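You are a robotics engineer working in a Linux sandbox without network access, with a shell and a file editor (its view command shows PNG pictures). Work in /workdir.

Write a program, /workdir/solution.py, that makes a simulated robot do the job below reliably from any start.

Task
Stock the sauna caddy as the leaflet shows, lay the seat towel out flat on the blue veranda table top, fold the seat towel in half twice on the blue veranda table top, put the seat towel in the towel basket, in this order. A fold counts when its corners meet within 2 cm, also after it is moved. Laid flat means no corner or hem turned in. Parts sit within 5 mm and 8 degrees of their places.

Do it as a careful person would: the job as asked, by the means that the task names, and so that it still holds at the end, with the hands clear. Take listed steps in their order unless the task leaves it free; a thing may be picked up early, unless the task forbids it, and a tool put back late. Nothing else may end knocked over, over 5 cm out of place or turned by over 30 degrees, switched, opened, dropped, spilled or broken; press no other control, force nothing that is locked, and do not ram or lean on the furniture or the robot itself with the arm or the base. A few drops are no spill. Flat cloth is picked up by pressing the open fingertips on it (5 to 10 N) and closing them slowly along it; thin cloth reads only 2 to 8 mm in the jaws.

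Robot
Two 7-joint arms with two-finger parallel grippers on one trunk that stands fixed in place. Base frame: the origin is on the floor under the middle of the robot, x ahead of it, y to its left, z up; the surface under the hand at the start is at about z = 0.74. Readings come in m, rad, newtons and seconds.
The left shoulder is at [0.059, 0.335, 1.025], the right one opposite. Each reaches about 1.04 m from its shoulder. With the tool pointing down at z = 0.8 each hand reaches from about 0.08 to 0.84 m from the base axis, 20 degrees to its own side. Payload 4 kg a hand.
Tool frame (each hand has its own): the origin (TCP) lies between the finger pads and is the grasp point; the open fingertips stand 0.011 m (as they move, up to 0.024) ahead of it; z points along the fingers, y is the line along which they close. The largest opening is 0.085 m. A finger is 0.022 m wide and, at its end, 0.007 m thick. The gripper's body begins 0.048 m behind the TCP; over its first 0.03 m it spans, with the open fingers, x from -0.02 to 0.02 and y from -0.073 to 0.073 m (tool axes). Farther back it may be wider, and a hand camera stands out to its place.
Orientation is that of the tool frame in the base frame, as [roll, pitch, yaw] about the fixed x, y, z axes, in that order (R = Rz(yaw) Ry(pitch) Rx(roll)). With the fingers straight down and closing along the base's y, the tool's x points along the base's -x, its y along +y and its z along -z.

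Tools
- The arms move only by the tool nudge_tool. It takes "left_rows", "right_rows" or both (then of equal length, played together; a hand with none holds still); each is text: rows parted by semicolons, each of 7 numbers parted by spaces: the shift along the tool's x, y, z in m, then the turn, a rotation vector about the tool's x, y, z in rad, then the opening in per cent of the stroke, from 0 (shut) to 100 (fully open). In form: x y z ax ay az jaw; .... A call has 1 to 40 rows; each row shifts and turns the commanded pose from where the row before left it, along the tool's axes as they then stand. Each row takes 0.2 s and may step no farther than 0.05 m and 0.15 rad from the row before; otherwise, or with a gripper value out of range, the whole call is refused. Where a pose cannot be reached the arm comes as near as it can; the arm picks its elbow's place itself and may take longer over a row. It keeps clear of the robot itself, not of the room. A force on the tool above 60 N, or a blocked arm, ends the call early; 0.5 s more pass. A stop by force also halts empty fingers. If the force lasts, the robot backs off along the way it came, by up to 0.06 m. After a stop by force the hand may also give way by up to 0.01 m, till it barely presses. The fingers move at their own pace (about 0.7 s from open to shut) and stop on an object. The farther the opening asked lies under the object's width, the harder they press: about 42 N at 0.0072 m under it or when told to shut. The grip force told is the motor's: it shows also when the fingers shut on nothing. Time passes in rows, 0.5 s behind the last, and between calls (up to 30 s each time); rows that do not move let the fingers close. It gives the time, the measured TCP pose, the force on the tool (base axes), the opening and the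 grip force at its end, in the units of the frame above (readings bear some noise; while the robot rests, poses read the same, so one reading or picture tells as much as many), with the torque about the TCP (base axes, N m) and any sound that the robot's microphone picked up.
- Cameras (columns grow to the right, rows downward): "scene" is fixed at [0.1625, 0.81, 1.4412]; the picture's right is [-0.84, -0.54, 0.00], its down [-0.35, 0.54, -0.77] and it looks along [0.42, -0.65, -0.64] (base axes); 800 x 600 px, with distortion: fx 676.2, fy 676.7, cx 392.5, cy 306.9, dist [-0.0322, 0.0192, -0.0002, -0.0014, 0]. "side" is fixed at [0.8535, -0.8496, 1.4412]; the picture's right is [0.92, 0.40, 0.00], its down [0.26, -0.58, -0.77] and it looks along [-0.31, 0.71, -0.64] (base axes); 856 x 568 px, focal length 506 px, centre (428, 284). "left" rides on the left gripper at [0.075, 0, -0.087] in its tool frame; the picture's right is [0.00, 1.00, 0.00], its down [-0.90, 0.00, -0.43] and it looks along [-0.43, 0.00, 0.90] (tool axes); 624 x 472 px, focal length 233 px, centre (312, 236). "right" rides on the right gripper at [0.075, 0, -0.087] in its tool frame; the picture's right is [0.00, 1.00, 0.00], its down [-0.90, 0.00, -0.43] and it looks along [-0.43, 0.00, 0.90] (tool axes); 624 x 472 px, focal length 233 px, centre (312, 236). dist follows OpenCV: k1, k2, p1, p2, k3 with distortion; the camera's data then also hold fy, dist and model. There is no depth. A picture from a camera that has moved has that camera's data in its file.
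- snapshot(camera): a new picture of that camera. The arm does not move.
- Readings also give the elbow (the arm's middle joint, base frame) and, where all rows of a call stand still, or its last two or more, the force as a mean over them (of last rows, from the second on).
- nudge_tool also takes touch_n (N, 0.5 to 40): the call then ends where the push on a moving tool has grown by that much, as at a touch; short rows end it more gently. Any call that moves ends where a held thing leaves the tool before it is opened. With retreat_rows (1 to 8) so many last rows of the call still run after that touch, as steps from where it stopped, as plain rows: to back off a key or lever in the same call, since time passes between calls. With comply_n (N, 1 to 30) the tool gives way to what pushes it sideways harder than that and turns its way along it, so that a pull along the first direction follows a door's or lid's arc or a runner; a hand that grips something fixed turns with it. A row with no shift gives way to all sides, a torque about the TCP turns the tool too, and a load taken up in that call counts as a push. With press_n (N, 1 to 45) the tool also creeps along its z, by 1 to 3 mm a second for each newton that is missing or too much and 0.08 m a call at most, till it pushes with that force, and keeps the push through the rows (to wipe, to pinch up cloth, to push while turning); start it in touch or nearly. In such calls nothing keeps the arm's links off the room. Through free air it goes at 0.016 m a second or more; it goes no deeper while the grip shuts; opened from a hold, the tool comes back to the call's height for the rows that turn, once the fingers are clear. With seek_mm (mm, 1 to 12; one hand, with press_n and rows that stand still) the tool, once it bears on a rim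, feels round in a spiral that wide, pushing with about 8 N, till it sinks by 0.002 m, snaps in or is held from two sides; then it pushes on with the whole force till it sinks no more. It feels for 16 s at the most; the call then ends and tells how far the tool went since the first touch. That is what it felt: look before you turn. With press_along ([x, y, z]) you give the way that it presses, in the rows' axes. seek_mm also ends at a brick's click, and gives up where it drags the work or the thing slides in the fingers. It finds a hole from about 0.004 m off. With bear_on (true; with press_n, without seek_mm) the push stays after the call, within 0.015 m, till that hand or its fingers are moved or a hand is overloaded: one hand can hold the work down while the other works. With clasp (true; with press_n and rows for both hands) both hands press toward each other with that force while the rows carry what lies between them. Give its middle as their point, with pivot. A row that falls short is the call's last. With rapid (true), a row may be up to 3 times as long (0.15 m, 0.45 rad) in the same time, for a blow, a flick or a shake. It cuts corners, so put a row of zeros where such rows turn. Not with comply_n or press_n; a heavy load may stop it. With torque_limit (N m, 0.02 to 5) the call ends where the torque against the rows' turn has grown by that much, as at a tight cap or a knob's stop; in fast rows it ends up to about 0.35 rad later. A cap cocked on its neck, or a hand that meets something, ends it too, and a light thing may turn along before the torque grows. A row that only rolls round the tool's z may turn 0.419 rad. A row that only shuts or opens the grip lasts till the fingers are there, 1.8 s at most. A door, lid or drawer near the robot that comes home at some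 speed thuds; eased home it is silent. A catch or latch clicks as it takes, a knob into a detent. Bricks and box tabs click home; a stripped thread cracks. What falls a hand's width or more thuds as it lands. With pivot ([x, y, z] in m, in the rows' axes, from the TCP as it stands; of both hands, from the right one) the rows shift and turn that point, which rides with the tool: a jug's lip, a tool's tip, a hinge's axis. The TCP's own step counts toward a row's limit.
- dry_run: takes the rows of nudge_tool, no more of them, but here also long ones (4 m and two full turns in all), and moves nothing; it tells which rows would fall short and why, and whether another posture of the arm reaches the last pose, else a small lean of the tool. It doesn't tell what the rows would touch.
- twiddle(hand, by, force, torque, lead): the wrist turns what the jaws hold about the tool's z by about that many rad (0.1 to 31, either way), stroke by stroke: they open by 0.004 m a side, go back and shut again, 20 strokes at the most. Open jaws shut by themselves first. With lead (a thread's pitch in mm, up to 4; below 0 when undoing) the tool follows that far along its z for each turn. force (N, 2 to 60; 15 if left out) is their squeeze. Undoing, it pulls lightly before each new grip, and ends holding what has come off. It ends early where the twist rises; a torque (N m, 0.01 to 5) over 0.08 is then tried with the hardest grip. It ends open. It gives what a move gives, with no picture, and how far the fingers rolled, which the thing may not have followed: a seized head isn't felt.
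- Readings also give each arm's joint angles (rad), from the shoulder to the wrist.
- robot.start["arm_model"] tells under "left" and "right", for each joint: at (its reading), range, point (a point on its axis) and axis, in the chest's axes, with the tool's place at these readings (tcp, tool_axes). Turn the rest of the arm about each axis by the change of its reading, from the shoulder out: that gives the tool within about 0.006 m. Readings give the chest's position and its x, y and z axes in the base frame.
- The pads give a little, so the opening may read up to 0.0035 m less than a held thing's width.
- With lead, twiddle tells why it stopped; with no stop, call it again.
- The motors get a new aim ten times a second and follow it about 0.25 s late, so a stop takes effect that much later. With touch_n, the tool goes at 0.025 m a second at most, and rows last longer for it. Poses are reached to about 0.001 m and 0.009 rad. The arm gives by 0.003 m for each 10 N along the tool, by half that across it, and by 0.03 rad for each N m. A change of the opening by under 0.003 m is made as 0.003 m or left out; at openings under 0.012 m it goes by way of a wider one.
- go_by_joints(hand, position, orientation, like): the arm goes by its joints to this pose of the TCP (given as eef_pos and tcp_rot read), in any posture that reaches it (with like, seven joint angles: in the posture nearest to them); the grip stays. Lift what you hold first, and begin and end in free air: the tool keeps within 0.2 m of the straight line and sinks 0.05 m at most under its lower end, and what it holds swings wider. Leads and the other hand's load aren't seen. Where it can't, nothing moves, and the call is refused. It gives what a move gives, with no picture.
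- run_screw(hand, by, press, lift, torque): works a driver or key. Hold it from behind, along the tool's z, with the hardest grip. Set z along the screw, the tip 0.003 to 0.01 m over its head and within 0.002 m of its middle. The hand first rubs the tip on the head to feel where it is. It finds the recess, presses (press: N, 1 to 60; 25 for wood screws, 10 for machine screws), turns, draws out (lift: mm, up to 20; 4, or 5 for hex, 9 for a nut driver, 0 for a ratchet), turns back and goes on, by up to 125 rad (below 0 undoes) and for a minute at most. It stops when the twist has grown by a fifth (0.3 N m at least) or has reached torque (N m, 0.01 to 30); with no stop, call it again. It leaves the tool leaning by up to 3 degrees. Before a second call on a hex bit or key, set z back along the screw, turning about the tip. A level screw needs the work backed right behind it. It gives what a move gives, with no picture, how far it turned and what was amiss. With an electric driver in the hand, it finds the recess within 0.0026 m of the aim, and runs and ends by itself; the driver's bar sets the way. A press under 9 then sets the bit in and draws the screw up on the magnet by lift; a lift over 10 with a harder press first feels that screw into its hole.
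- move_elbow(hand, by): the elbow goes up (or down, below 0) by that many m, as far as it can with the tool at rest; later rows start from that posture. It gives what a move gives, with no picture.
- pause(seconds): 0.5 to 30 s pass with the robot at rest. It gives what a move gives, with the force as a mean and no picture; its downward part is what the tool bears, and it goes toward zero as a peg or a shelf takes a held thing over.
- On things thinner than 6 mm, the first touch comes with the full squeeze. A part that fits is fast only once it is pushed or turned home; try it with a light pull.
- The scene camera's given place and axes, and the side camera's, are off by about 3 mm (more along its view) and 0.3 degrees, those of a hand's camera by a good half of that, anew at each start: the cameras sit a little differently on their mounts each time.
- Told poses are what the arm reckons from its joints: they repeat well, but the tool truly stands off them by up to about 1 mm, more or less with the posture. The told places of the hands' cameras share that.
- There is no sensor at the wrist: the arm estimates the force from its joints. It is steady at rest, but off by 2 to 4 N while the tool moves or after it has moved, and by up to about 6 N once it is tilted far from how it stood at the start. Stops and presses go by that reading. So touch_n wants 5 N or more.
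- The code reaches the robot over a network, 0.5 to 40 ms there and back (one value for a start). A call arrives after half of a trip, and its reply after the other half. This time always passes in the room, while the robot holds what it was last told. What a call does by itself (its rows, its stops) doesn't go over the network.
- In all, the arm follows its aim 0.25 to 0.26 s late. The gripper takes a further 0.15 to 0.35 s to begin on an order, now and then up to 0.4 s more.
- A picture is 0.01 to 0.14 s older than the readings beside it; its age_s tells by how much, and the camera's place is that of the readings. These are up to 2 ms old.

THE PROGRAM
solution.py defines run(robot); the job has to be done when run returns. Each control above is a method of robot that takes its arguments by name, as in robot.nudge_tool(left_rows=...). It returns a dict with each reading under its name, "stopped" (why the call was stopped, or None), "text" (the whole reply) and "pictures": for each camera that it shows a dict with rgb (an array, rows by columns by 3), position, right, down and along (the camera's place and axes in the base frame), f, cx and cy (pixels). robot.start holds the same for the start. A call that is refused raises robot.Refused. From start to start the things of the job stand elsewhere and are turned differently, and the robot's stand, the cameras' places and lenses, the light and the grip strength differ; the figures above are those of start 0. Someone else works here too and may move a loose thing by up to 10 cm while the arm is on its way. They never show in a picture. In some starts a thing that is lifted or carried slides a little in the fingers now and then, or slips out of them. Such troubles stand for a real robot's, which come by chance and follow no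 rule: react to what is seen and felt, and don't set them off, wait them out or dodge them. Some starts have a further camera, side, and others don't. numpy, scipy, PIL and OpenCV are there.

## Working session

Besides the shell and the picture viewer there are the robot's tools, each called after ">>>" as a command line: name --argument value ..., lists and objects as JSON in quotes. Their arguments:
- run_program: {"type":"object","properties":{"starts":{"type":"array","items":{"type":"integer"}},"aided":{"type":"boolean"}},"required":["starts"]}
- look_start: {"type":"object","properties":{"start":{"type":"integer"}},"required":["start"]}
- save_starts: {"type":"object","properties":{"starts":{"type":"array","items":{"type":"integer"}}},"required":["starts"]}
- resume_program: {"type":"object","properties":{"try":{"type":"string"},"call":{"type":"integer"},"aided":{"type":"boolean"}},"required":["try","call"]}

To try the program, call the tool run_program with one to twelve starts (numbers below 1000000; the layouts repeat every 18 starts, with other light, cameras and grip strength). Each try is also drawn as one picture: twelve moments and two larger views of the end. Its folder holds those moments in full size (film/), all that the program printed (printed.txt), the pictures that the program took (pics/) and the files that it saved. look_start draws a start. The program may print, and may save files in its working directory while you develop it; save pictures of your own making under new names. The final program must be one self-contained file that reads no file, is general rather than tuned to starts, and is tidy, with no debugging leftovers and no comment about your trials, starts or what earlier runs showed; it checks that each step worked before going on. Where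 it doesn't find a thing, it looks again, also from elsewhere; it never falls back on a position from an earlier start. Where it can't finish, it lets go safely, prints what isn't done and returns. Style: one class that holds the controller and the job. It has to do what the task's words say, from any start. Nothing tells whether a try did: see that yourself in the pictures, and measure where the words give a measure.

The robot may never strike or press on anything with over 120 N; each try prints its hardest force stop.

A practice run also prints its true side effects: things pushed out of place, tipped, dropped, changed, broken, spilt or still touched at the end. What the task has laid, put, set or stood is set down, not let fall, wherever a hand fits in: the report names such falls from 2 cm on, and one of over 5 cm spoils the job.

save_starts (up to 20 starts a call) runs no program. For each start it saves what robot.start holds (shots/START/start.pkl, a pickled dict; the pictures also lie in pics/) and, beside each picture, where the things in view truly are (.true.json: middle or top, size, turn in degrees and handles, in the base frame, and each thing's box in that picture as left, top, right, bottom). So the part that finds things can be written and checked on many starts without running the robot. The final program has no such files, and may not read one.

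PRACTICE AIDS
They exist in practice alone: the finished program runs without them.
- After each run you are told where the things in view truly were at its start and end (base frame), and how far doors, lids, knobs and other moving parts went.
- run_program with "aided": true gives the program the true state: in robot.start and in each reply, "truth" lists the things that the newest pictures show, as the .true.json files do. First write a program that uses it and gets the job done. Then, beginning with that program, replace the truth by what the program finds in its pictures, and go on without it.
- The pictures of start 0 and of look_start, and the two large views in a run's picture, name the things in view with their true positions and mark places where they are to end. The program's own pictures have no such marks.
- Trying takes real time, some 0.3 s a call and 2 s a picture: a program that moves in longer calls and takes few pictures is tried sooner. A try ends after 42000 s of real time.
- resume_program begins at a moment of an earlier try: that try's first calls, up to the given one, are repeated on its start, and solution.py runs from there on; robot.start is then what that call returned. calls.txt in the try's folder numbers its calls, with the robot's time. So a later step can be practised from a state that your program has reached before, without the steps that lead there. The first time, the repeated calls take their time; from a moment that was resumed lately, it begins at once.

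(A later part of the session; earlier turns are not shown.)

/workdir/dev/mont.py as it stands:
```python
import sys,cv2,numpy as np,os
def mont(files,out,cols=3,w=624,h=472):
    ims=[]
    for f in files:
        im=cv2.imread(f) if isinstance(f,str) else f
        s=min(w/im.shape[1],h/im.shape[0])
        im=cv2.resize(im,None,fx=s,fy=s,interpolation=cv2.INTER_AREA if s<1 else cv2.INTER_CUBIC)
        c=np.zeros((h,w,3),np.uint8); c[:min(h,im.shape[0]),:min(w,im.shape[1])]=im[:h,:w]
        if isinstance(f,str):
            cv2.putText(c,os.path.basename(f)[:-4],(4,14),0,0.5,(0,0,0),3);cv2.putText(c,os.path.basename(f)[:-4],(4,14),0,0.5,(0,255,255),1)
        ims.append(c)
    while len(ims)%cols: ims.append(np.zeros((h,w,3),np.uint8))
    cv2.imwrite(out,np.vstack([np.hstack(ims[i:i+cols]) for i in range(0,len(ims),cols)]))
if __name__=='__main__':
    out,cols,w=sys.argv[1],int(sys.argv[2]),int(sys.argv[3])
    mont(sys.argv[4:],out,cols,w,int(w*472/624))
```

View /workdir/v/a.png

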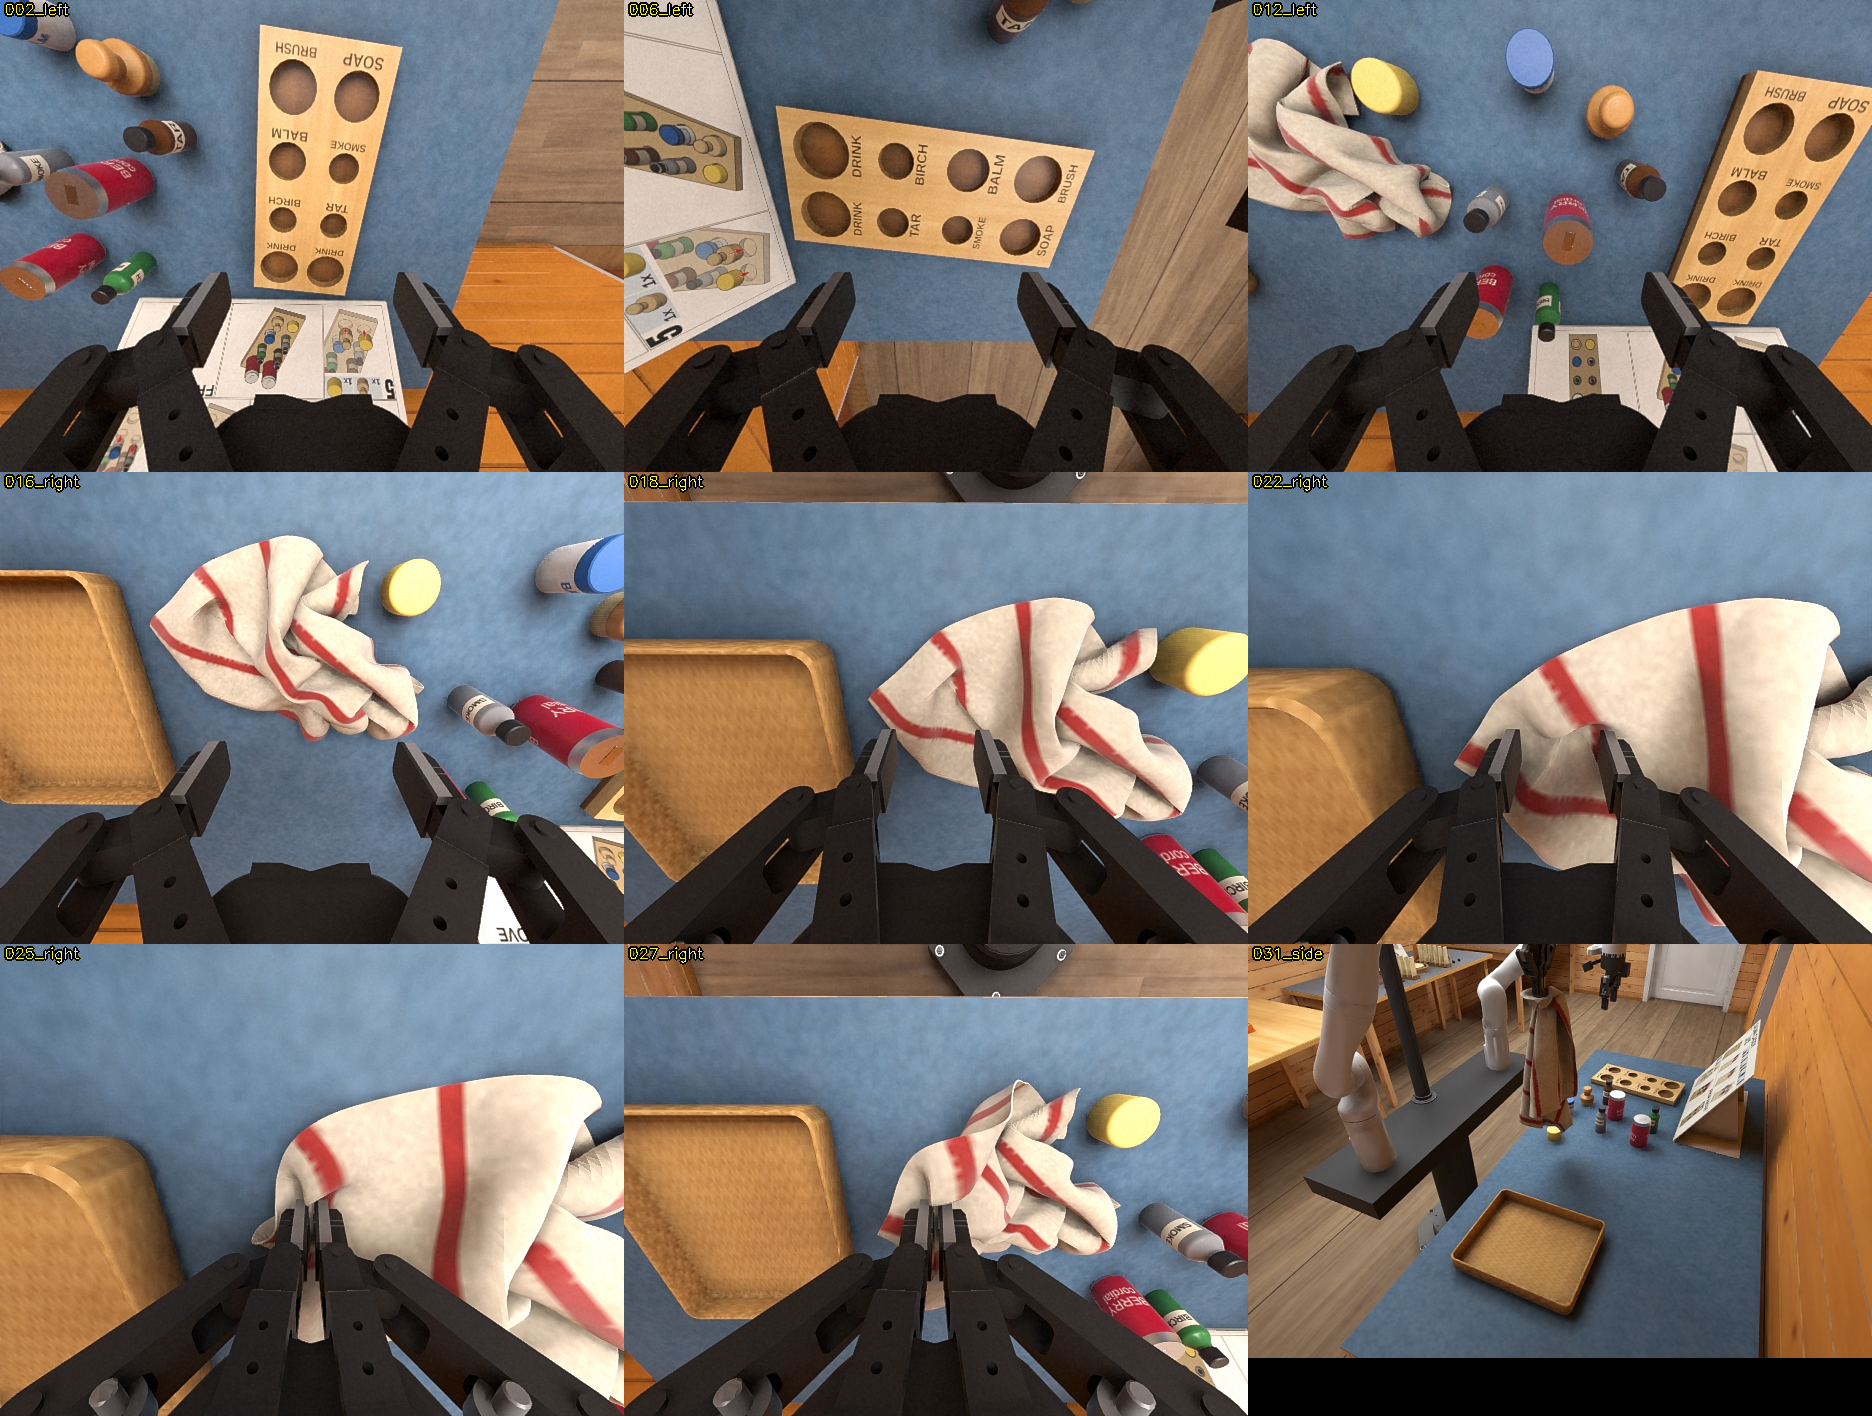

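```bash
cd /workdir; cat > dev/geo.py <<'EOF'
import cv2, json, numpy as np
def load(path):
    path = path.replace('.png', '')
    d = json.load(open(path + '.json'))
    for k in ('position', 'right', 'down', 'along'): d[k] = np.array(d[k])
    d['rgb'] = cv2.imread(path + '.png')[:, :, ::-1].copy()
    return d
def project(p, X):
    X = np.asarray(X, float) - p['position']
    z = X @ p['along']; x = X @ p['right'] / z; y = X @ p['down'] / z
    if 'dist' in p:
        k1, k2, p1, p2, k3 = p['dist']; r = x * x + y * y
        g = 1 + r * (k1 + r * (k2 + r * k3))
        x, y = x * g + 2 * p1 * x * y + p2 * (r + 2 * x * x), y * g + p1 * (r + 2 * y * y) + 2 * p2 * x * y
    return np.stack([p['cx'] + p['f'] * x, p['cy'] + p.get('fy', p['f']) * y], -1)
def rect(p, c, yaw, w, h, z, res):
    u, v = np.meshgrid(np.arange(-w / 2, w / 2, res), np.arange(h / 2, -h / 2, -res))
    X = np.stack([c[0] + u * np.cos(yaw) - v * np.sin(yaw), c[1] + u * np.sin(yaw) + v * np.cos(yaw), np.full_like(u, z)], -1)
    uv = project(p, X).astype(np.float32)
    return cv2.remap(p['rgb'], uv[..., 0], uv[..., 1], cv2.INTER_CUBIC)
EOF
cat > dev/t1.py <<'EOF'
import sys; sys.path.insert(0,'/workdir/dev')
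from geo import *
ims=[]
for n in ('002','006','010'):
    p=load(f'runs/002_start0/pics/{n}_left')
    r=rect(p,(0.624,0.397),np.radians(-97),0.18,0.36,0.762,0.0004)
    ims.append(r)
    g=r[...,0].astype(float)
    m=((r[...,0].astype(int)+r[...,1]>290)&(r[...,0].astype(int)-r[...,2]>40)).astype(np.uint8)
    cs,hi=cv2.findContours(m,cv2.RETR_CCOMP,cv2.CHAIN_APPROX_NONE)
    for c in cs:
        if cv2.contourArea(c)>3000:
            if cv2.contourArea(c)>1e5:
                print('rect',cv2.minAreaRect(c*0.4 .__float__() if False else c)); continue
            (x,y),(a,b),t=cv2.fitEllipse(c); print(n,round(x*0.4-90,1),round(180-y*0.4,1),round(a*.4,1),round(b*.4,1))
cv2.imwrite('v/a.png',np.hstack(ims)[...,::-1])
EOF
python3 dev/t1.py
```

```text
rect ((229.49234008789062, 450.0540466308594), (365.1392517089844, 805.442138671875), 0.2137892246246338)
002 -33.9 -111.7 49.3 49.4
002 36.4 -112.0 51.3 51.4
002 -33.6 -34.5 37.2 37.4
002 36.7 -34.7 45.0 45.3
002 37.1 42.7 37.2 37.3
002 -33.2 42.9 37.2 37.5
002 37.4 120.1 56.2 56.6
002 -32.9 120.3 56.3 56.8
rect ((226.0, 449.5), (805.0, 364.0), 90.0)
006 -34.7 -111.5 49.3 49.6
006 35.7 -111.6 51.1 51.6
006 -34.5 -33.9 37.7 37.8
006 35.8 -34.1 45.6 45.7
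006 35.9 43.3 37.8 38.0
006 -34.4 43.5 37.9 38.1
006 36.1 120.7 57.1 57.3
006 -34.2 121.0 57.2 57.4
010 -31.2 -108.0 23.8 28.2
rect ((229.35560607910156, 450.9560852050781), (364.6746520996094, 805.3651733398438), 0.2367580533027649)
010 -34.1 -112.1 49.4 49.5
010 36.2 -112.1 47.0 48.7
010 -33.7 -34.8 37.0 37.4
010 36.7 -35.1 44.8 45.2
010 37.0 42.4 37.1 37.2
010 -33.5 42.7 37.4 37.6
010 37.2 119.6 55.8 56.5
```

View /workdir/v/a.png

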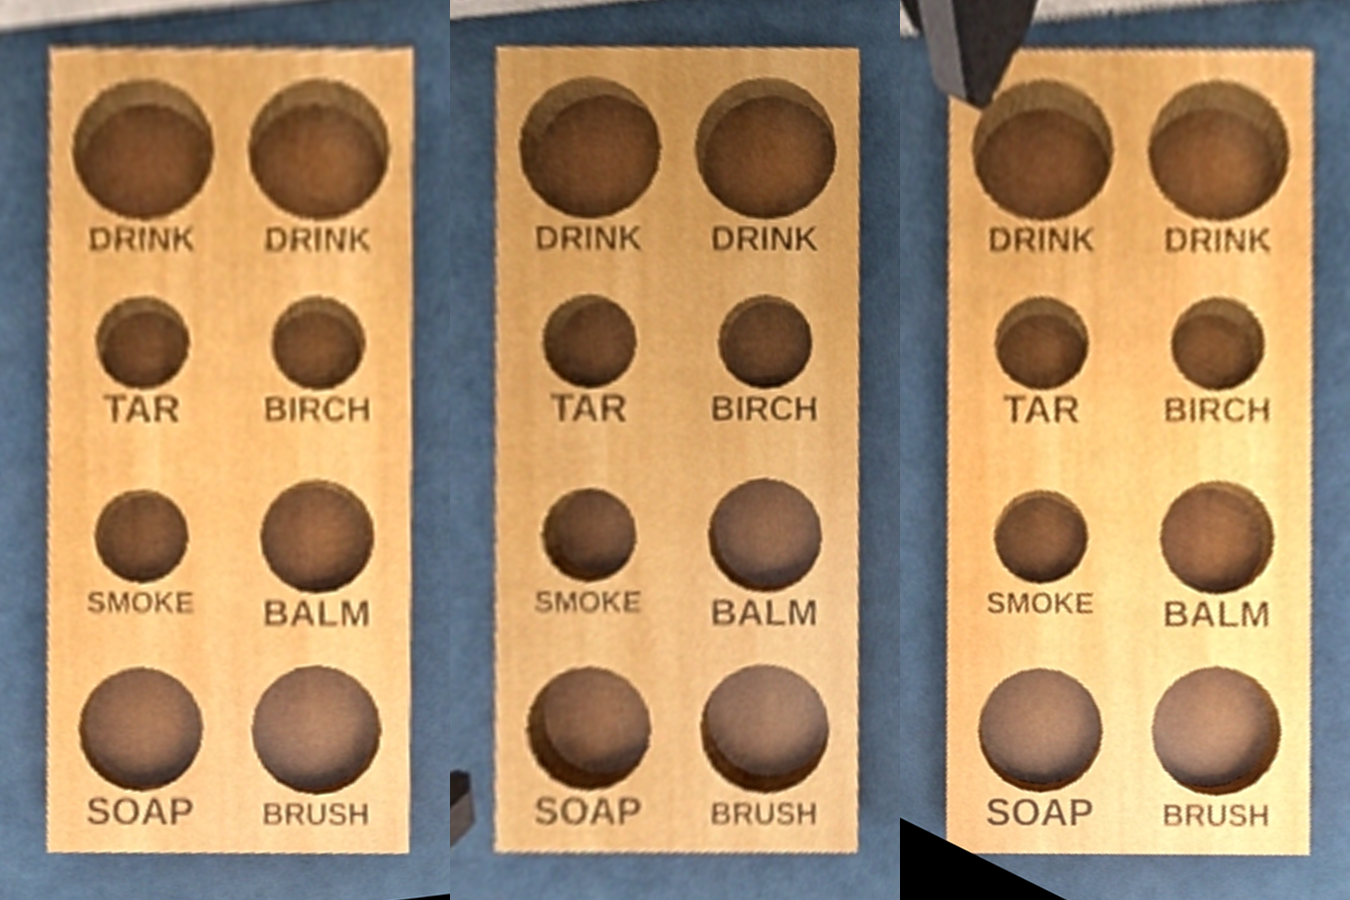

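```bash
cd /workdir; cat > dev/lib0.py <<'EOF'
import os, time, json, pickle
import numpy as np
from scipy.spatial.transform import Rotation as Rot

def down(yaw, pitch=0.0, roll=0.0):
    """pitch>0: fingers lean toward the tool's heading (away from camera side)"""
    base = np.diag([-1.0, 1.0, -1.0])
    return Rot.from_euler('z', yaw).as_matrix() @ Rot.from_euler('y', -pitch).as_matrix() @ Rot.from_euler('x', roll).as_matrix() @ base

class J:
    def __init__(s, robot):
        s.r = robot; s.st = robot.start
        s.jaw = {h: (100 * min(1, s.st[h + '_gripper_width'] / 0.085) if s.st[h + '_finger_force'] < 5 else 0) for h in ('left', 'right')}
        s.truth = robot.start.get('truth')
    def pose(s, h):
        return np.array(s.st[h+'_eef_pos']), Rot.from_euler('xyz', s.st[h+'_tcp_rot']).as_matrix()
    def path(s, goals, step=0.04, turn=0.13, settle=0, **kw):
        """goals: {hand: [(p, R, jaw), ...]} equal length"""
        hands = list(goals)
        cur = {h: s.pose(h) for h in hands}
        rows = {h: [] for h in hands}
        for k in range(len(goals[hands[0]])):
            n = 1; tg = {}
            for h in hands:
                g = goals[h][k]
                p = cur[h][0] if g[0] is None else np.array(g[0], float)
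                R = cur[h][1] if len(g) < 2 or g[1] is None else g[1]
                if len(g) > 2 and g[2] is not None: s.jaw[h] = g[2]
                tg[h] = (p, R)
                n = max(n, int(np.ceil(np.linalg.norm(p - cur[h][0]) / step)), int(np.ceil(Rot.from_matrix(cur[h][1].T @ R).magnitude() / turn)))
            for h in hands:
                p0, R = cur[h]; w = Rot.from_matrix(R.T @ tg[h][1]).as_rotvec()
                for i in range(n):
                    d = R.T @ (tg[h][0] - p0) / n
                    rows[h].append(' '.join(f'{v:.5f}' for v in [*d, *(w / n)]) + f' {s.jaw[h]:.1f}')
                    R = R @ Rot.from_rotvec(w / n).as_matrix()
                cur[h] = tg[h]
        for h in hands: rows[h] += [f'0 0 0 0 0 0 {s.jaw[h]:.1f}'] * settle
        t = time.time(); t0 = s.st['t']
        for i in range(0, len(rows[hands[0]]), 40):
            s.st = s.r.nudge_tool(**{h + '_rows': '; '.join(rows[h][i:i + 40]) for h in hands}, **kw)
            if s.st['stopped']: break
        for h in hands:
            q, Q = s.pose(h)
            print(h, 'at', q, 'err', np.round(q - cur[h][0], 4), round(Rot.from_matrix(Q.T @ cur[h][1]).magnitude(), 4), 'F', s.st[h+'_ft_force'], 'w', s.st[h+'_gripper_width'], s.st[h+'_finger_force'], 'q', s.st[h+'_joint angles'], (s.st['stopped'] or '')[:110], 't', s.st['t'], 'dt', round(s.st['t'] - t0, 1), 'real', round(time.time() - t, 1))
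        for l in s.st['text'].split('\n'):
            if 'reach' in l or 'sound' in l or 'heard' in l: print('   !!', l)
        return s.st
    def go(s, h, p, R=None, jaw=None, **kw):
        return s.path({h: [(p, R, jaw)]}, **kw)
    def snap(s, c):
        r = s.r.snapshot(camera=c)
        if 'truth' in r: s.truth = r['truth']
        return r['pictures'][c]
    def thing(s, name):
        return [t for t in s.truth if t['name'] == name]
EOF
cat > solution.py <<'EOF'
import sys; sys.path.insert(0, '/workdir/dev')
from lib0 import *
def run(robot):
    j = J(robot)
    r = robot.dry_run(left_rows='-0.4 0 0 0 0 0 100')
    print(r)
    r = robot.dry_run(left_rows='-0.1 0 0 0 0 0 100; 0 0 0 0 0 -3 100')
    print({k: v for k, v in r.items() if k != 'truth'})
    j.go('left', [0.55, 0.25, 1.05], down(0), settle=0)
    for i in range(4):
        j.go('left', None)
    j.go('left', [0.5, 0.15, 1.05], down(0), settle=2)
    j.go('left', None)
    # right hand looks along +y at the left gripper
    j.go('right', [0.5, -0.2, 1.1], down(0, 0, 0.9))
    j.go('right', [0.5, -0.05, 1.12], down(0, 0, 1.3), settle=2)
    j.snap('right')
    j.go('left', None, down(np.pi / 2), settle=2)
    j.snap('right')
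    for jaw in (70, 50, 25, 0):
        j.go('left', None, None, jaw, settle=3)
        j.snap('right')
    j.go('left', None, down(np.pi), 100, settle=2)
    j.snap('right')
    j.go('right', [0.5, -0.2, 1.1], down(0, 0, 0.9))
    j.go('left', None, down(np.pi / 2))
    j.go('left', None, down(0.1))
    j.go('left', [0.74, 0.3, 0.97], down(0.1, 0.6), settle=2)
    j.snap('left')
    j.go('left', [0.77, 0.2, 0.92], down(0.1, 0.7), settle=2)
    j.snap('left')
EOF
```

```text
(no output)
```

>>> run_program --starts '[5]'

```text
start 5: the program ran to its end; ended at 35 s after 31 calls; force stops 0; side effects: none; picture: runs/003_start5/film.png
truly, at the start (base frame, m): sauna caddy middle [0.569, 0.392, 0.751], turned -88.0 degrees; brown scent bottle middle [0.616, 0.081, 0.785], turned 59.0 degrees; green scent bottle middle [0.62, 0.273, 0.785], turned -117.0 degrees; grey scent bottle middle [0.61, 0.181, 0.785], turned 14.0 degrees; foot balm pot middle [0.376, 0.205, 0.766], turned -93.0 degrees; round yellow soap middle [0.472, 0.158, 0.758], turned 172.0 degrees; round bath brush middle [0.534, 0.226, 0.773], turned -5.0 degrees; berry cordial can middle [0.727, 0.202, 0.786], turned -2.0 degrees; berry cordial can middle [0.712, 0.085, 0.786], turned -1.0 degrees; seat towel middle [0.496, -0.065, 0.759], its own corners [[0.506, 0.04, 0.741], [0.561, -0.108, 0.741], [0.442, -0.181, 0.742], [0.397, -0.014, 0.756]], 27% lying open; blue veranda table top top [0.67, 0.0, 0.74], turned -90.0 degrees; towel basket top [0.483, -0.354, 0.745], turned -87.0 degrees; towel basket middle [0.483, -0.354, 0.76], turned -87.0 degrees; sauna caddy leaflet middle [0.879, 0.236, 0.873], turned -89.0 degrees
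truly, at the end (base frame, m): sauna caddy middle [0.569, 0.392, 0.751], turned -88.0 degrees; brown scent bottle middle [0.616, 0.081, 0.785], turned 59.0 degrees; green scent bottle middle [0.62, 0.273, 0.785], turned -117.0 degrees; grey scent bottle middle [0.61, 0.181, 0.785], turned 14.0 degrees; foot balm pot middle [0.376, 0.205, 0.766], turned -93.0 degrees; round yellow soap middle [0.472, 0.158, 0.758], turned 172.0 degrees; round bath brush middle [0.534, 0.226, 0.773], turned -5.0 degrees; berry cordial can middle [0.727, 0.202, 0.786], turned -2.0 degrees; berry cordial can middle [0.712, 0.085, 0.786], turned -1.0 degrees; seat towel middle [0.496, -0.065, 0.759], its own corners [[0.506, 0.04, 0.741], [0.561, -0.108, 0.741], [0.442, -0.181, 0.742], [0.397, -0.014, 0.756]], 27% lying open; blue veranda table top top [0.67, 0.0, 0.74], turned -90.0 degrees; towel basket top [0.483, -0.354, 0.745], turned -87.0 degrees; sauna caddy leaflet middle [0.879, 0.236, 0.873], turned -89.0 degrees; towel basket middle [0.483, -0.354, 0.76], turned -87.0 degrees
 0.1 q [-0.033, 0.489, -0.696, 1.319, 0.309, 1.44, 2.496]  t 5.4 dt 1.5 real 1.2
left at [0.4997 0.1507 1.0498] err [ 0.0001  0.0001 -0.0002] 0.0024 F [0.1, 1.2, -0.7] w 0.0851 0.0 q [-0.033, 0.489, -0.696, 1.318, 0.309, 1.44, 2.496]  t 6.1 dt 0.7 real 0.9
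right at [ 0.4994 -0.1998  1.1004] err [-0.0006  0.0002  0.0004] 0.0024 F [2.3, -0.9, -1.4] w 0.0851 0.0 q [-0.946, 0.719, -1.257, 1.539, -0.223, 1.175, 3.056]  t 8.1 dt 2.0 real 1.3
right at [ 0.5001 -0.0508  1.1204] err [ 0.0001 -0.0008  0.0004] 0.0021 F [0.8, -2.6, 0.9] w 0.0851 0.1 q [-0.778, 1.189, -1.669, 1.733, 0.103, 0.656, 2.717]  t 9.8 dt 1.7 real 1.1
left at [0.4998 0.1505 1.0506] err [0.0001 0.     0.0006] 0.0058 F [-0.3, -1.4, -0.3] w 0.0851 0.0 q [0.171, 0.428, -0.344, 1.325, 0.147, 1.412, 1.063]  t 13.3 dt 3.5 real 2.4
left at [0.4998 0.1505 1.0506] err [0. 0. 0.] 0.0014 F [-0.1, -1.3, -0.3] w 0.0593 0.0 q [0.171, 0.428, -0.344, 1.325, 0.147, 1.412, 1.063]  t 15.1 dt 1.8 real 1.1
left at [0.4998 0.1505 1.0506] err [0. 0. 0.] 0.0 F [0.0, -1.6, -0.4] w 0.0426 0.1 q [0.171, 0.428, -0.344, 1.325, 0.147, 1.412, 1.063]  t 16.8 dt 1.7 real 1.1
left at [0.4998 0.1505 1.0506] err [0. 0. 0.] 0.001 F [-0.2, -1.5, -0.3] w 0.0213 0.1 q [0.171, 0.428, -0.344, 1.325, 0.147, 1.412, 1.063]  t 18.6 dt 1.8 real 1.3
left at [0.4998 0.1505 1.0506] err [0. 0. 0.] 0.0 F [-0.2, -1.4, -0.5] w 0.0 25.5 q [0.171, 0.428, -0.344, 1.325, 0.147, 1.412, 1.063]  t 20.3 dt 1.7 real 1.3
left at [0.4999 0.1501 1.0503] err [ 0.0001 -0.0004 -0.0003] 0.0021 F [0.1, 0.2, -0.4] w 0.0851 0.3 q [0.372, 0.405, -0.021, 1.332, 0.009, 1.407, -0.391]  t 23.9 dt 3.6 real 2.4
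right at [ 0.5003 -0.1993  1.0993] err [ 0.0003  0.0007 -0.0007] 0.006 F [0.8, -0.4, 0.1] w 0.0851 0.0 q [-0.976, 0.977, -1.623, 1.539, 0.188, 1.155, 2.695]  t 25.4 dt 1.5 real 1.1
left at [0.5001 0.1504 1.0503] err [0.0001 0.0005 0.0002] 0.0072 F [1.3, -0.3, 1.1] w 0.0851 0.2 q [0.169, 0.431, -0.347, 1.319, 0.147, 1.417, 1.058]  t 28.5 dt 3.1 real 2.1
left at [0.4998 0.1501 1.0501] err [-0.0003 -0.0003 -0.0002] 0.0032 F [2.1, 0.2, 0.1] w 0.0851 0.1 q [-0.024, 0.487, -0.682, 1.318, 0.302, 1.44, 2.405]  t 31.4 dt 2.9 real 1.9
left at [0.7401 0.2989 0.9682] err [ 0.0001 -0.0011 -0.0018] 0.0074 F [0.8, 0.1, 0.6] w 0.0851 0.1 q [-0.183, 0.639, -0.461, 1.468, 0.726, 0.595, 2.421]  t 33.9 dt 2.5 real 2.0
left at [0.7703 0.2006 0.9204] err [0.0003 0.0006 0.0004] 0.0029 F [-0.8, 0.9, 2.1] w 0.0851 0.0 q [0.19, 0.73, -0.154, 1.47, 0.927, 0.428, 2.009]  t 35.4 dt 1.5 real 1.1
```

```bash
cd /workdir; head -12 runs/003_start5/printed.txt | cut -c1-900; cd runs/003_start5/pics; ls; python3 /workdir/dev/mont.py /workdir/v/a.png 3 624 $(ls 0*[1-9]_*.png 0[1-9]0_*.png | sort)
```

```text
{'stopped': None, 'text': 'left hand would fall short: row 1 (row 1: joint 4 at its end (1 is at the shoulder); short by 0.174 m and 0.0 rad; no clear posture reaches the last pose from here)', 'left hand would fall short': 'row 1 (row 1: joint 4 at its end (1 is at the shoulder); short by 0.174 m and 0.0 rad; no clear posture reaches the last pose from here)', 'pictures': {}}
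{'stopped': None, 'text': 'every row is in reach', 'every row is in reach': '', 'pictures': {}}
left at [0.5501 0.2498 1.0498] err [ 0.0001 -0.0002 -0.0002] 0.0038 F [0.7, -2.1, -0.5] w 0.0851 0.1 q [-0.216, 0.541, -0.67, 1.232, 0.325, 1.477, 2.728]  t 1.0 dt 1.0 real 0.7
left at [0.5501 0.2499 1.0498] err [0.     0.0001 0.    ] 0.0037 F [-0.1, -1.2, -0.8] w 0.0851 0.1 q [-0.216, 0.539, -0.67, 1.236, 0.326, 1.471, 2.726]  t 1.7 dt 0.7 real 0.6
left at [0.5501 0.2499 1.0499] err [0.     0.     0.0001] 0.0 F [-0.1, -1.2, -0.7] w 0.0851 0.1 q [-0.216, 0.538, -0.67, 1.236, 0.325, 1.471, 2.726]  t 2.5 dt 0.8 real 0.6
left at [0.5501 0.2499 1.0499] err [0. 0. 0.] 0.0 F [-0.2, -1.1, -0.8] w 0.0851 0.2 q [-0.216, 0.538, -0.67, 1.236, 0.325, 1.471, 2.726]  t 3.2 dt 0.7 real 0.5
left at [0.5501 0.2499 1.0498] err [ 0.      0.     -0.0001] 0.0 F [0.1, -1.3, -0.8] w 0.0851 0.1 q [-0.216, 0.538, -0.67, 1.236, 0.326, 1.471, 2.726]  t 3.9 dt 0.7 real 0.6
left at [0.4996 0.1506 1.05  ] err [-0.0004  0.0006  0.    ] 0.002 F [0.1, 1.0, -0.7] w 0.0851 0.1 q [-0.033, 0.489, -0.696, 1.319, 0.309, 1.44, 2.496]  t 5.4 dt 1.5 real 1.2
left at [0.4997 0.1507 1.0498] err [ 0.0001  0.0001 -0.0002] 0.0024 F [0.1, 1.2, -0.7] w 0.0851 0.0 q [-0.033, 0.489, -0.696, 1.318, 0.309, 1.44, 2.496]  t 6.1 dt 0.7 real 0.9
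right at [ 0.4994 -0.1998  1.1004] err [-0.0006  0.0002  0.0004] 0.0024 F [2.3, -0.9, -1.4] w 0.0851 0.0 q [-0.946, 0.719, -1.257, 1.539, -0.223, 1.175, 3.056]  t 8.1 dt 2.0 real 1.3
right at [ 0.5001 -0.0508  1.1204] err [ 0.0001 -0.0008  0.0004] 0.0021 F [0.8, -2.6, 0.9] w 0.0851 0.1 q [-0.778, 1.189, -1.669, 1.733, 0.103, 0.656, 2.717]  t 9.8 dt 1.7 real 1.1
left at [0.4998 0.1505 1.0506] err [0.0001 0.     0.0006] 0.0058 F [-0.3, -1.4, -0.3] w 0.0851 0.0 q [0.171, 0.428, -0.344, 1.325, 0.147, 1.412, 1.063]  t 13.3 dt 3.5 real 2.4
000_left.json
000_left.png
000_right.json
000_right.png
000_scene.json
000_scene.png
000_side.json
000_side.png
013_right.json
013_right.png
016_right.json
016_right.png
018_right.json
018_right.png
020_right.json
020_right.png
023_right.json
023_right.png
025_right.json
025_right.png
028_right.json
028_right.png
034_left.json
034_left.png
036_left.json
036_left.png
```

View /workdir/v/a.png

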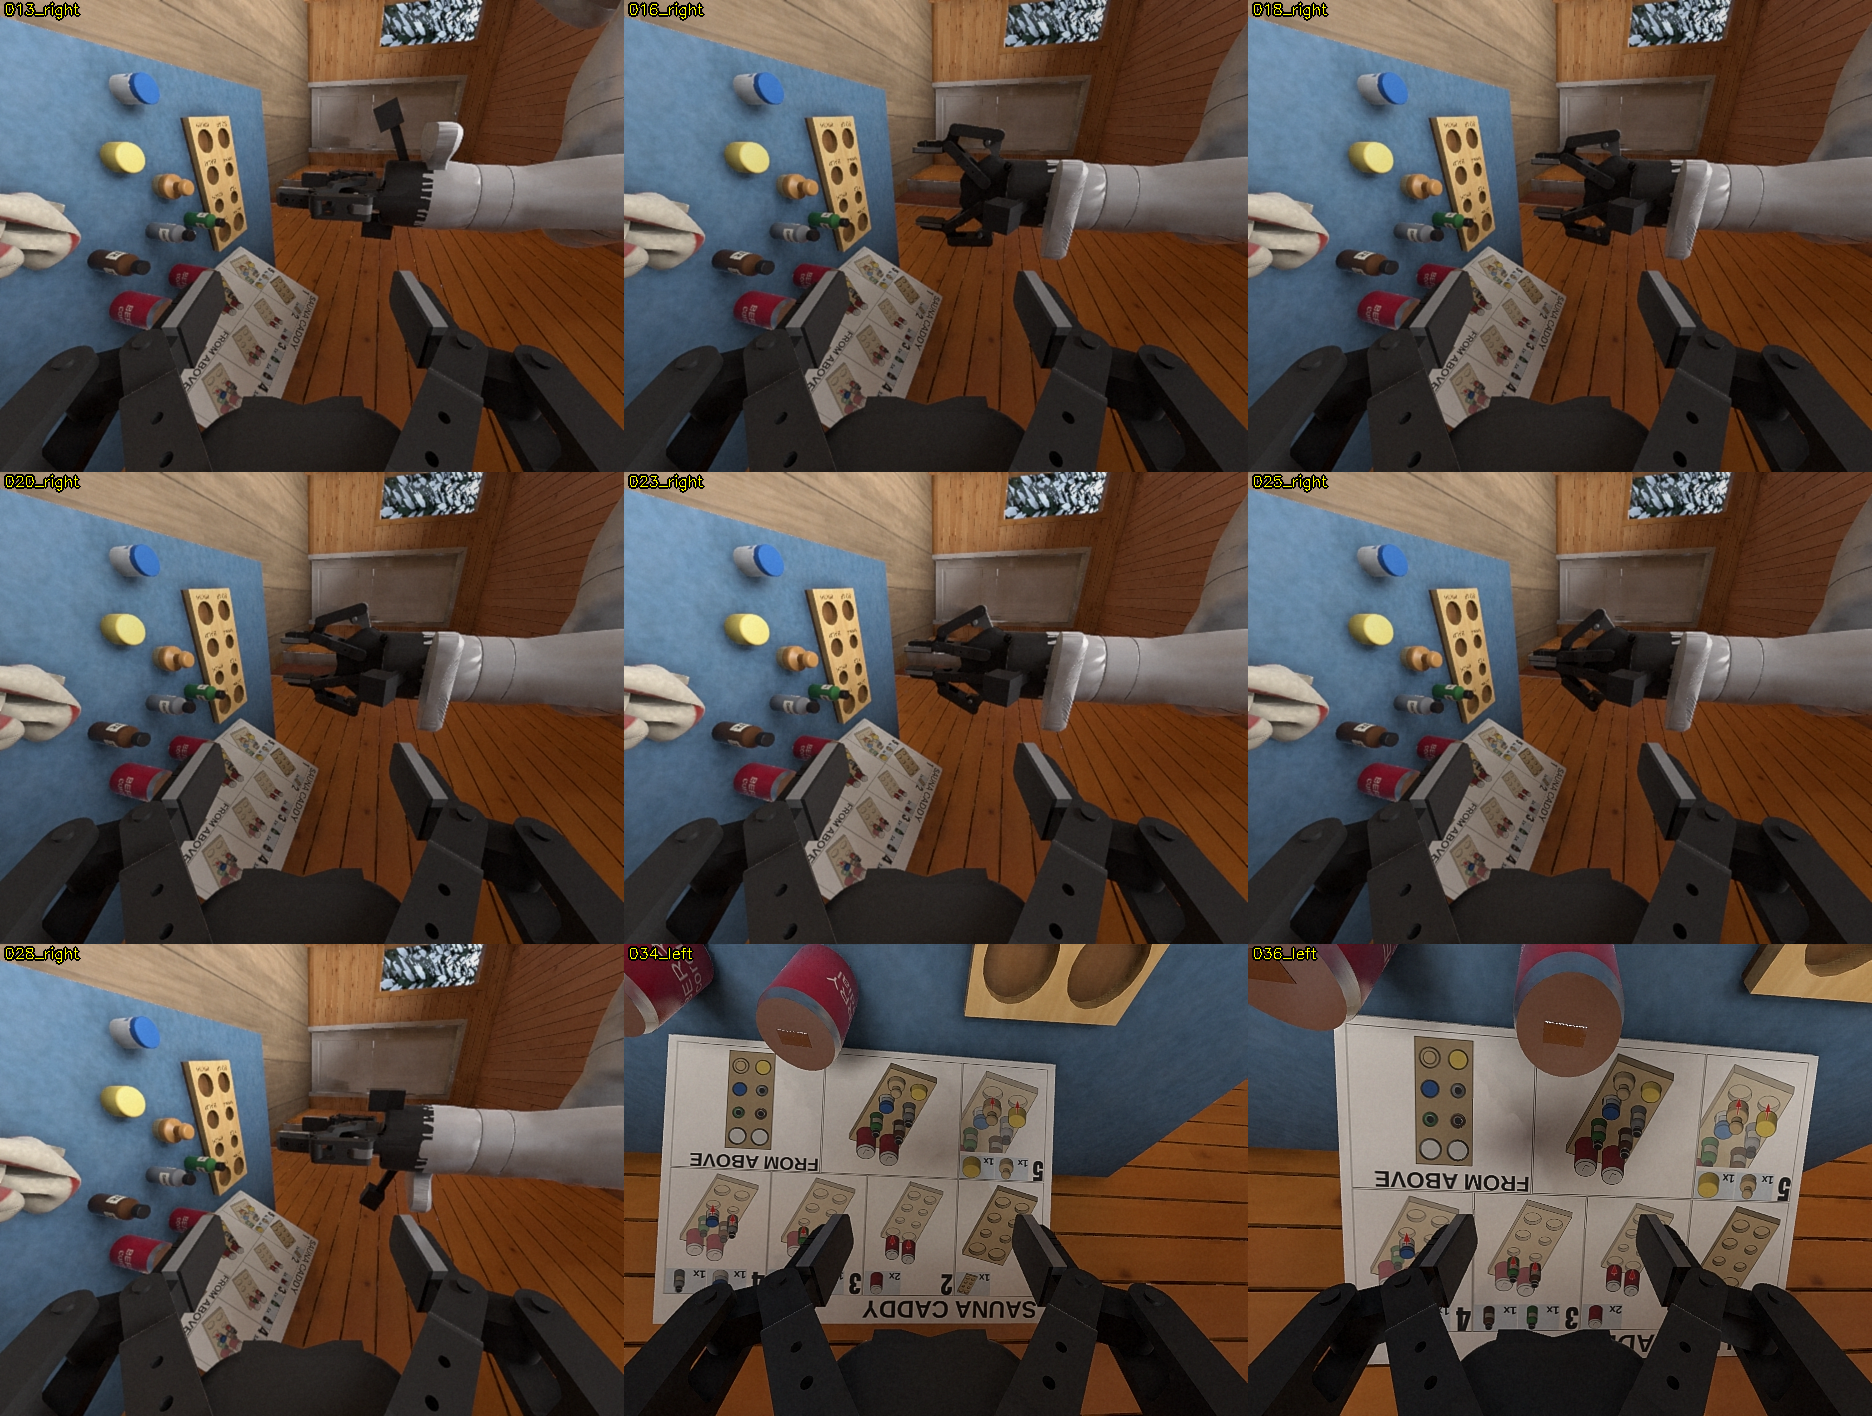

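```bash
cd /workdir; cat > dev/t2.py <<'EOF'
import sys; sys.path.insert(0,'/workdir/dev')
from geo import *
ims=[]
for n in ('013','016','018','020','025','028'):
    p=load(f'runs/003_start5/pics/{n}_right')
    res=0.0006
    u,v=np.meshgrid(np.arange(-0.12,0.12,res),np.arange(0.22,-0.04,-res))
    X=np.stack([0.4998+u,0.1505+0*u,1.0504+v],-1)
    uv=project(p,X).astype(np.float32)
    r=cv2.remap(p['rgb'],uv[...,0],uv[...,1],cv2.INTER_CUBIC)
    r=(255*(r/255.)**0.55).astype(np.uint8)
    r=cv2.resize(r,None,fx=1.5,fy=1.5)
    for k in range(-12,13,2):
        x=int((k/100+0.12)/res*1.5); cv2.line(r,(x,0),(x,r.shape[0]),(0,255,0) if k else (255,0,0),1)
    for k in range(-4,22,2):
        y=int((0.22-k/100)/res*1.5); cv2.line(r,(0,y),(r.shape[1],y),(0,255,0) if k else (255,0,0),1)
    ims.append(r)
cv2.imwrite('v/a.png',np.vstack([np.hstack(ims[:3]),np.hstack(ims[3:])])[...,::-1])
a=cv2.imread('runs/003_start5/pics/036_left.png')[60:400,80:580][::-1,::-1]
cv2.imwrite('v/b.png',cv2.resize(a,None,fx=3,fy=3,interpolation=cv2.INTER_CUBIC))
EOF
python3 dev/t2.py
```

```text
(no output)
```

View /workdir/v/a.png

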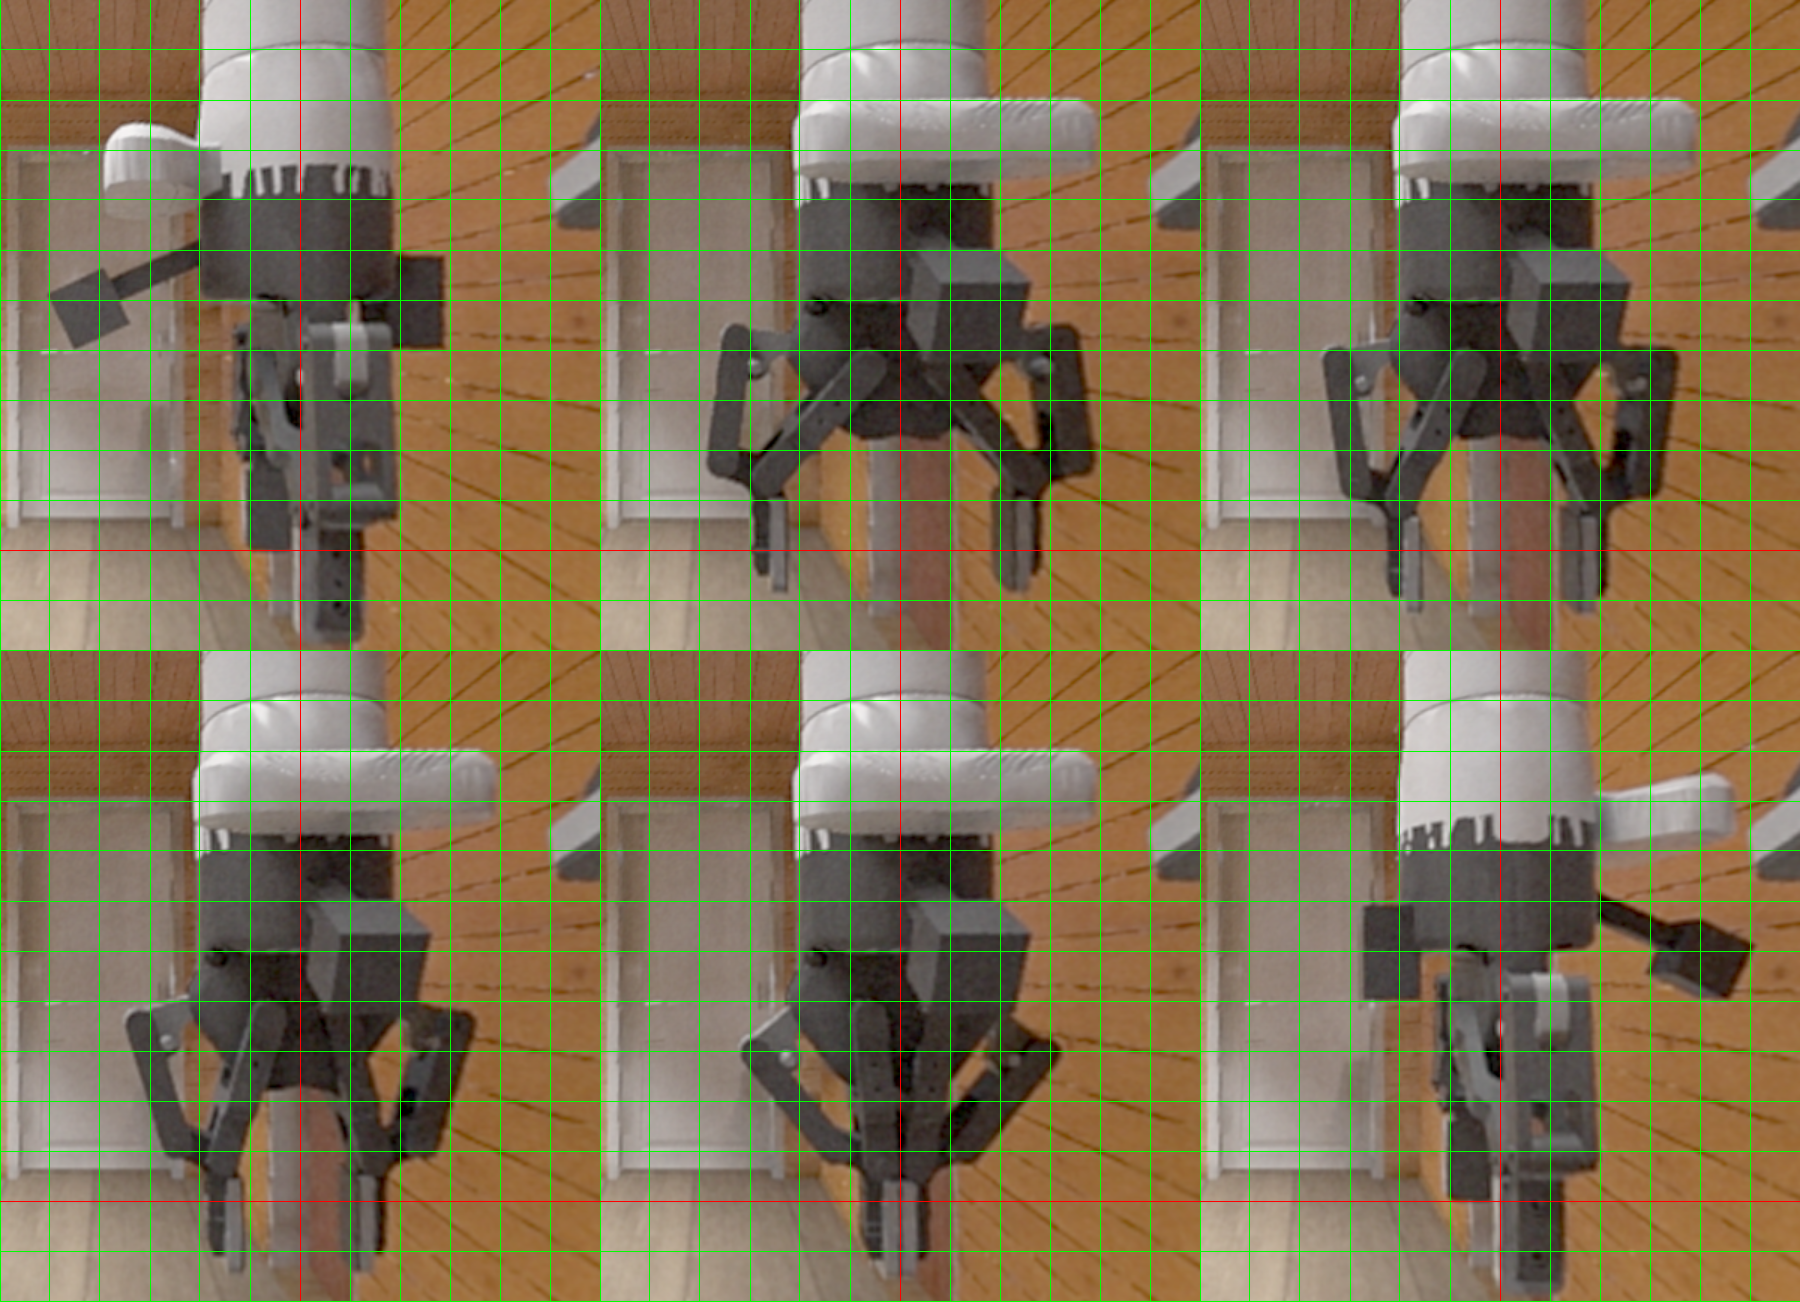

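View /workdir/v/b.png

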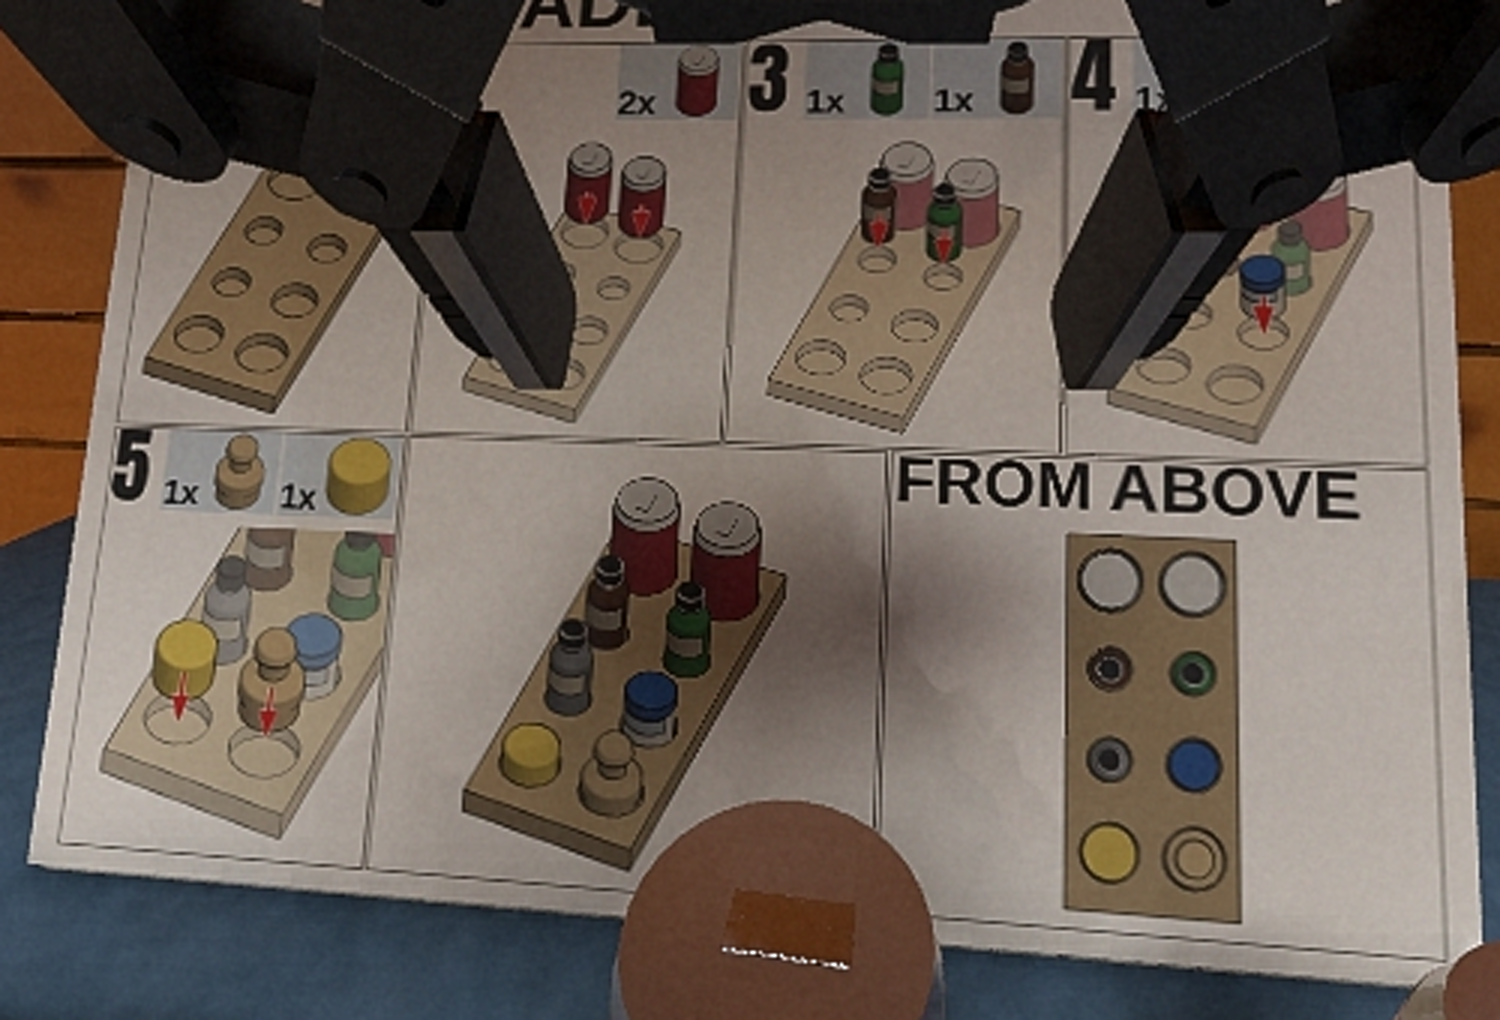

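```bash
cd /workdir; cat > solution.py <<'EOF'
import sys; sys.path.insert(0, '/workdir/dev')
from lib0 import *
def run(robot):
    j = J(robot)
    log = []
    def snap(c, tag):
        p = j.snap(c); log.append((tag, c, p, j.pose(c), j.truth))
    j.path({'left': [([0.45, 0.28, 1.15], down(0.1, 0.12))], 'right': [([0.45, -0.2, 1.15], down(-0.1, 0.12))]}, settle=1)
    snap('left', 'high'); snap('right', 'high')
    cad = j.thing('sauna caddy')[0]['centre']
    tw = np.array(j.thing('seat towel')[0]['centre'])
    j.path({'left': [([cad[0] - 0.05, cad[1] - 0.27, 1.03], down(0.1))], 'right': [([tw[0] + 0.05, tw[1] - 0.3, 1.1], down(-0.1))]}, settle=1)
    snap('left', 'items1'); snap('right', 'basket')
    j.go('left', [cad[0] + 0.09, cad[1] - 0.25, 1.03], down(0.1), settle=1)
    snap('left', 'items2')
    for yaw in (0.1, 1.6, 3.1):
        j.go('left', [cad[0], cad[1], 0.95], down(yaw), settle=1)
        snap('left', 'cal')
    j.go('left', None, down(1.6))
    j.go('left', None, down(0.3))
    pickle.dump(log, open('log.pkl', 'wb'))
EOF
```

```text
(no output)
```

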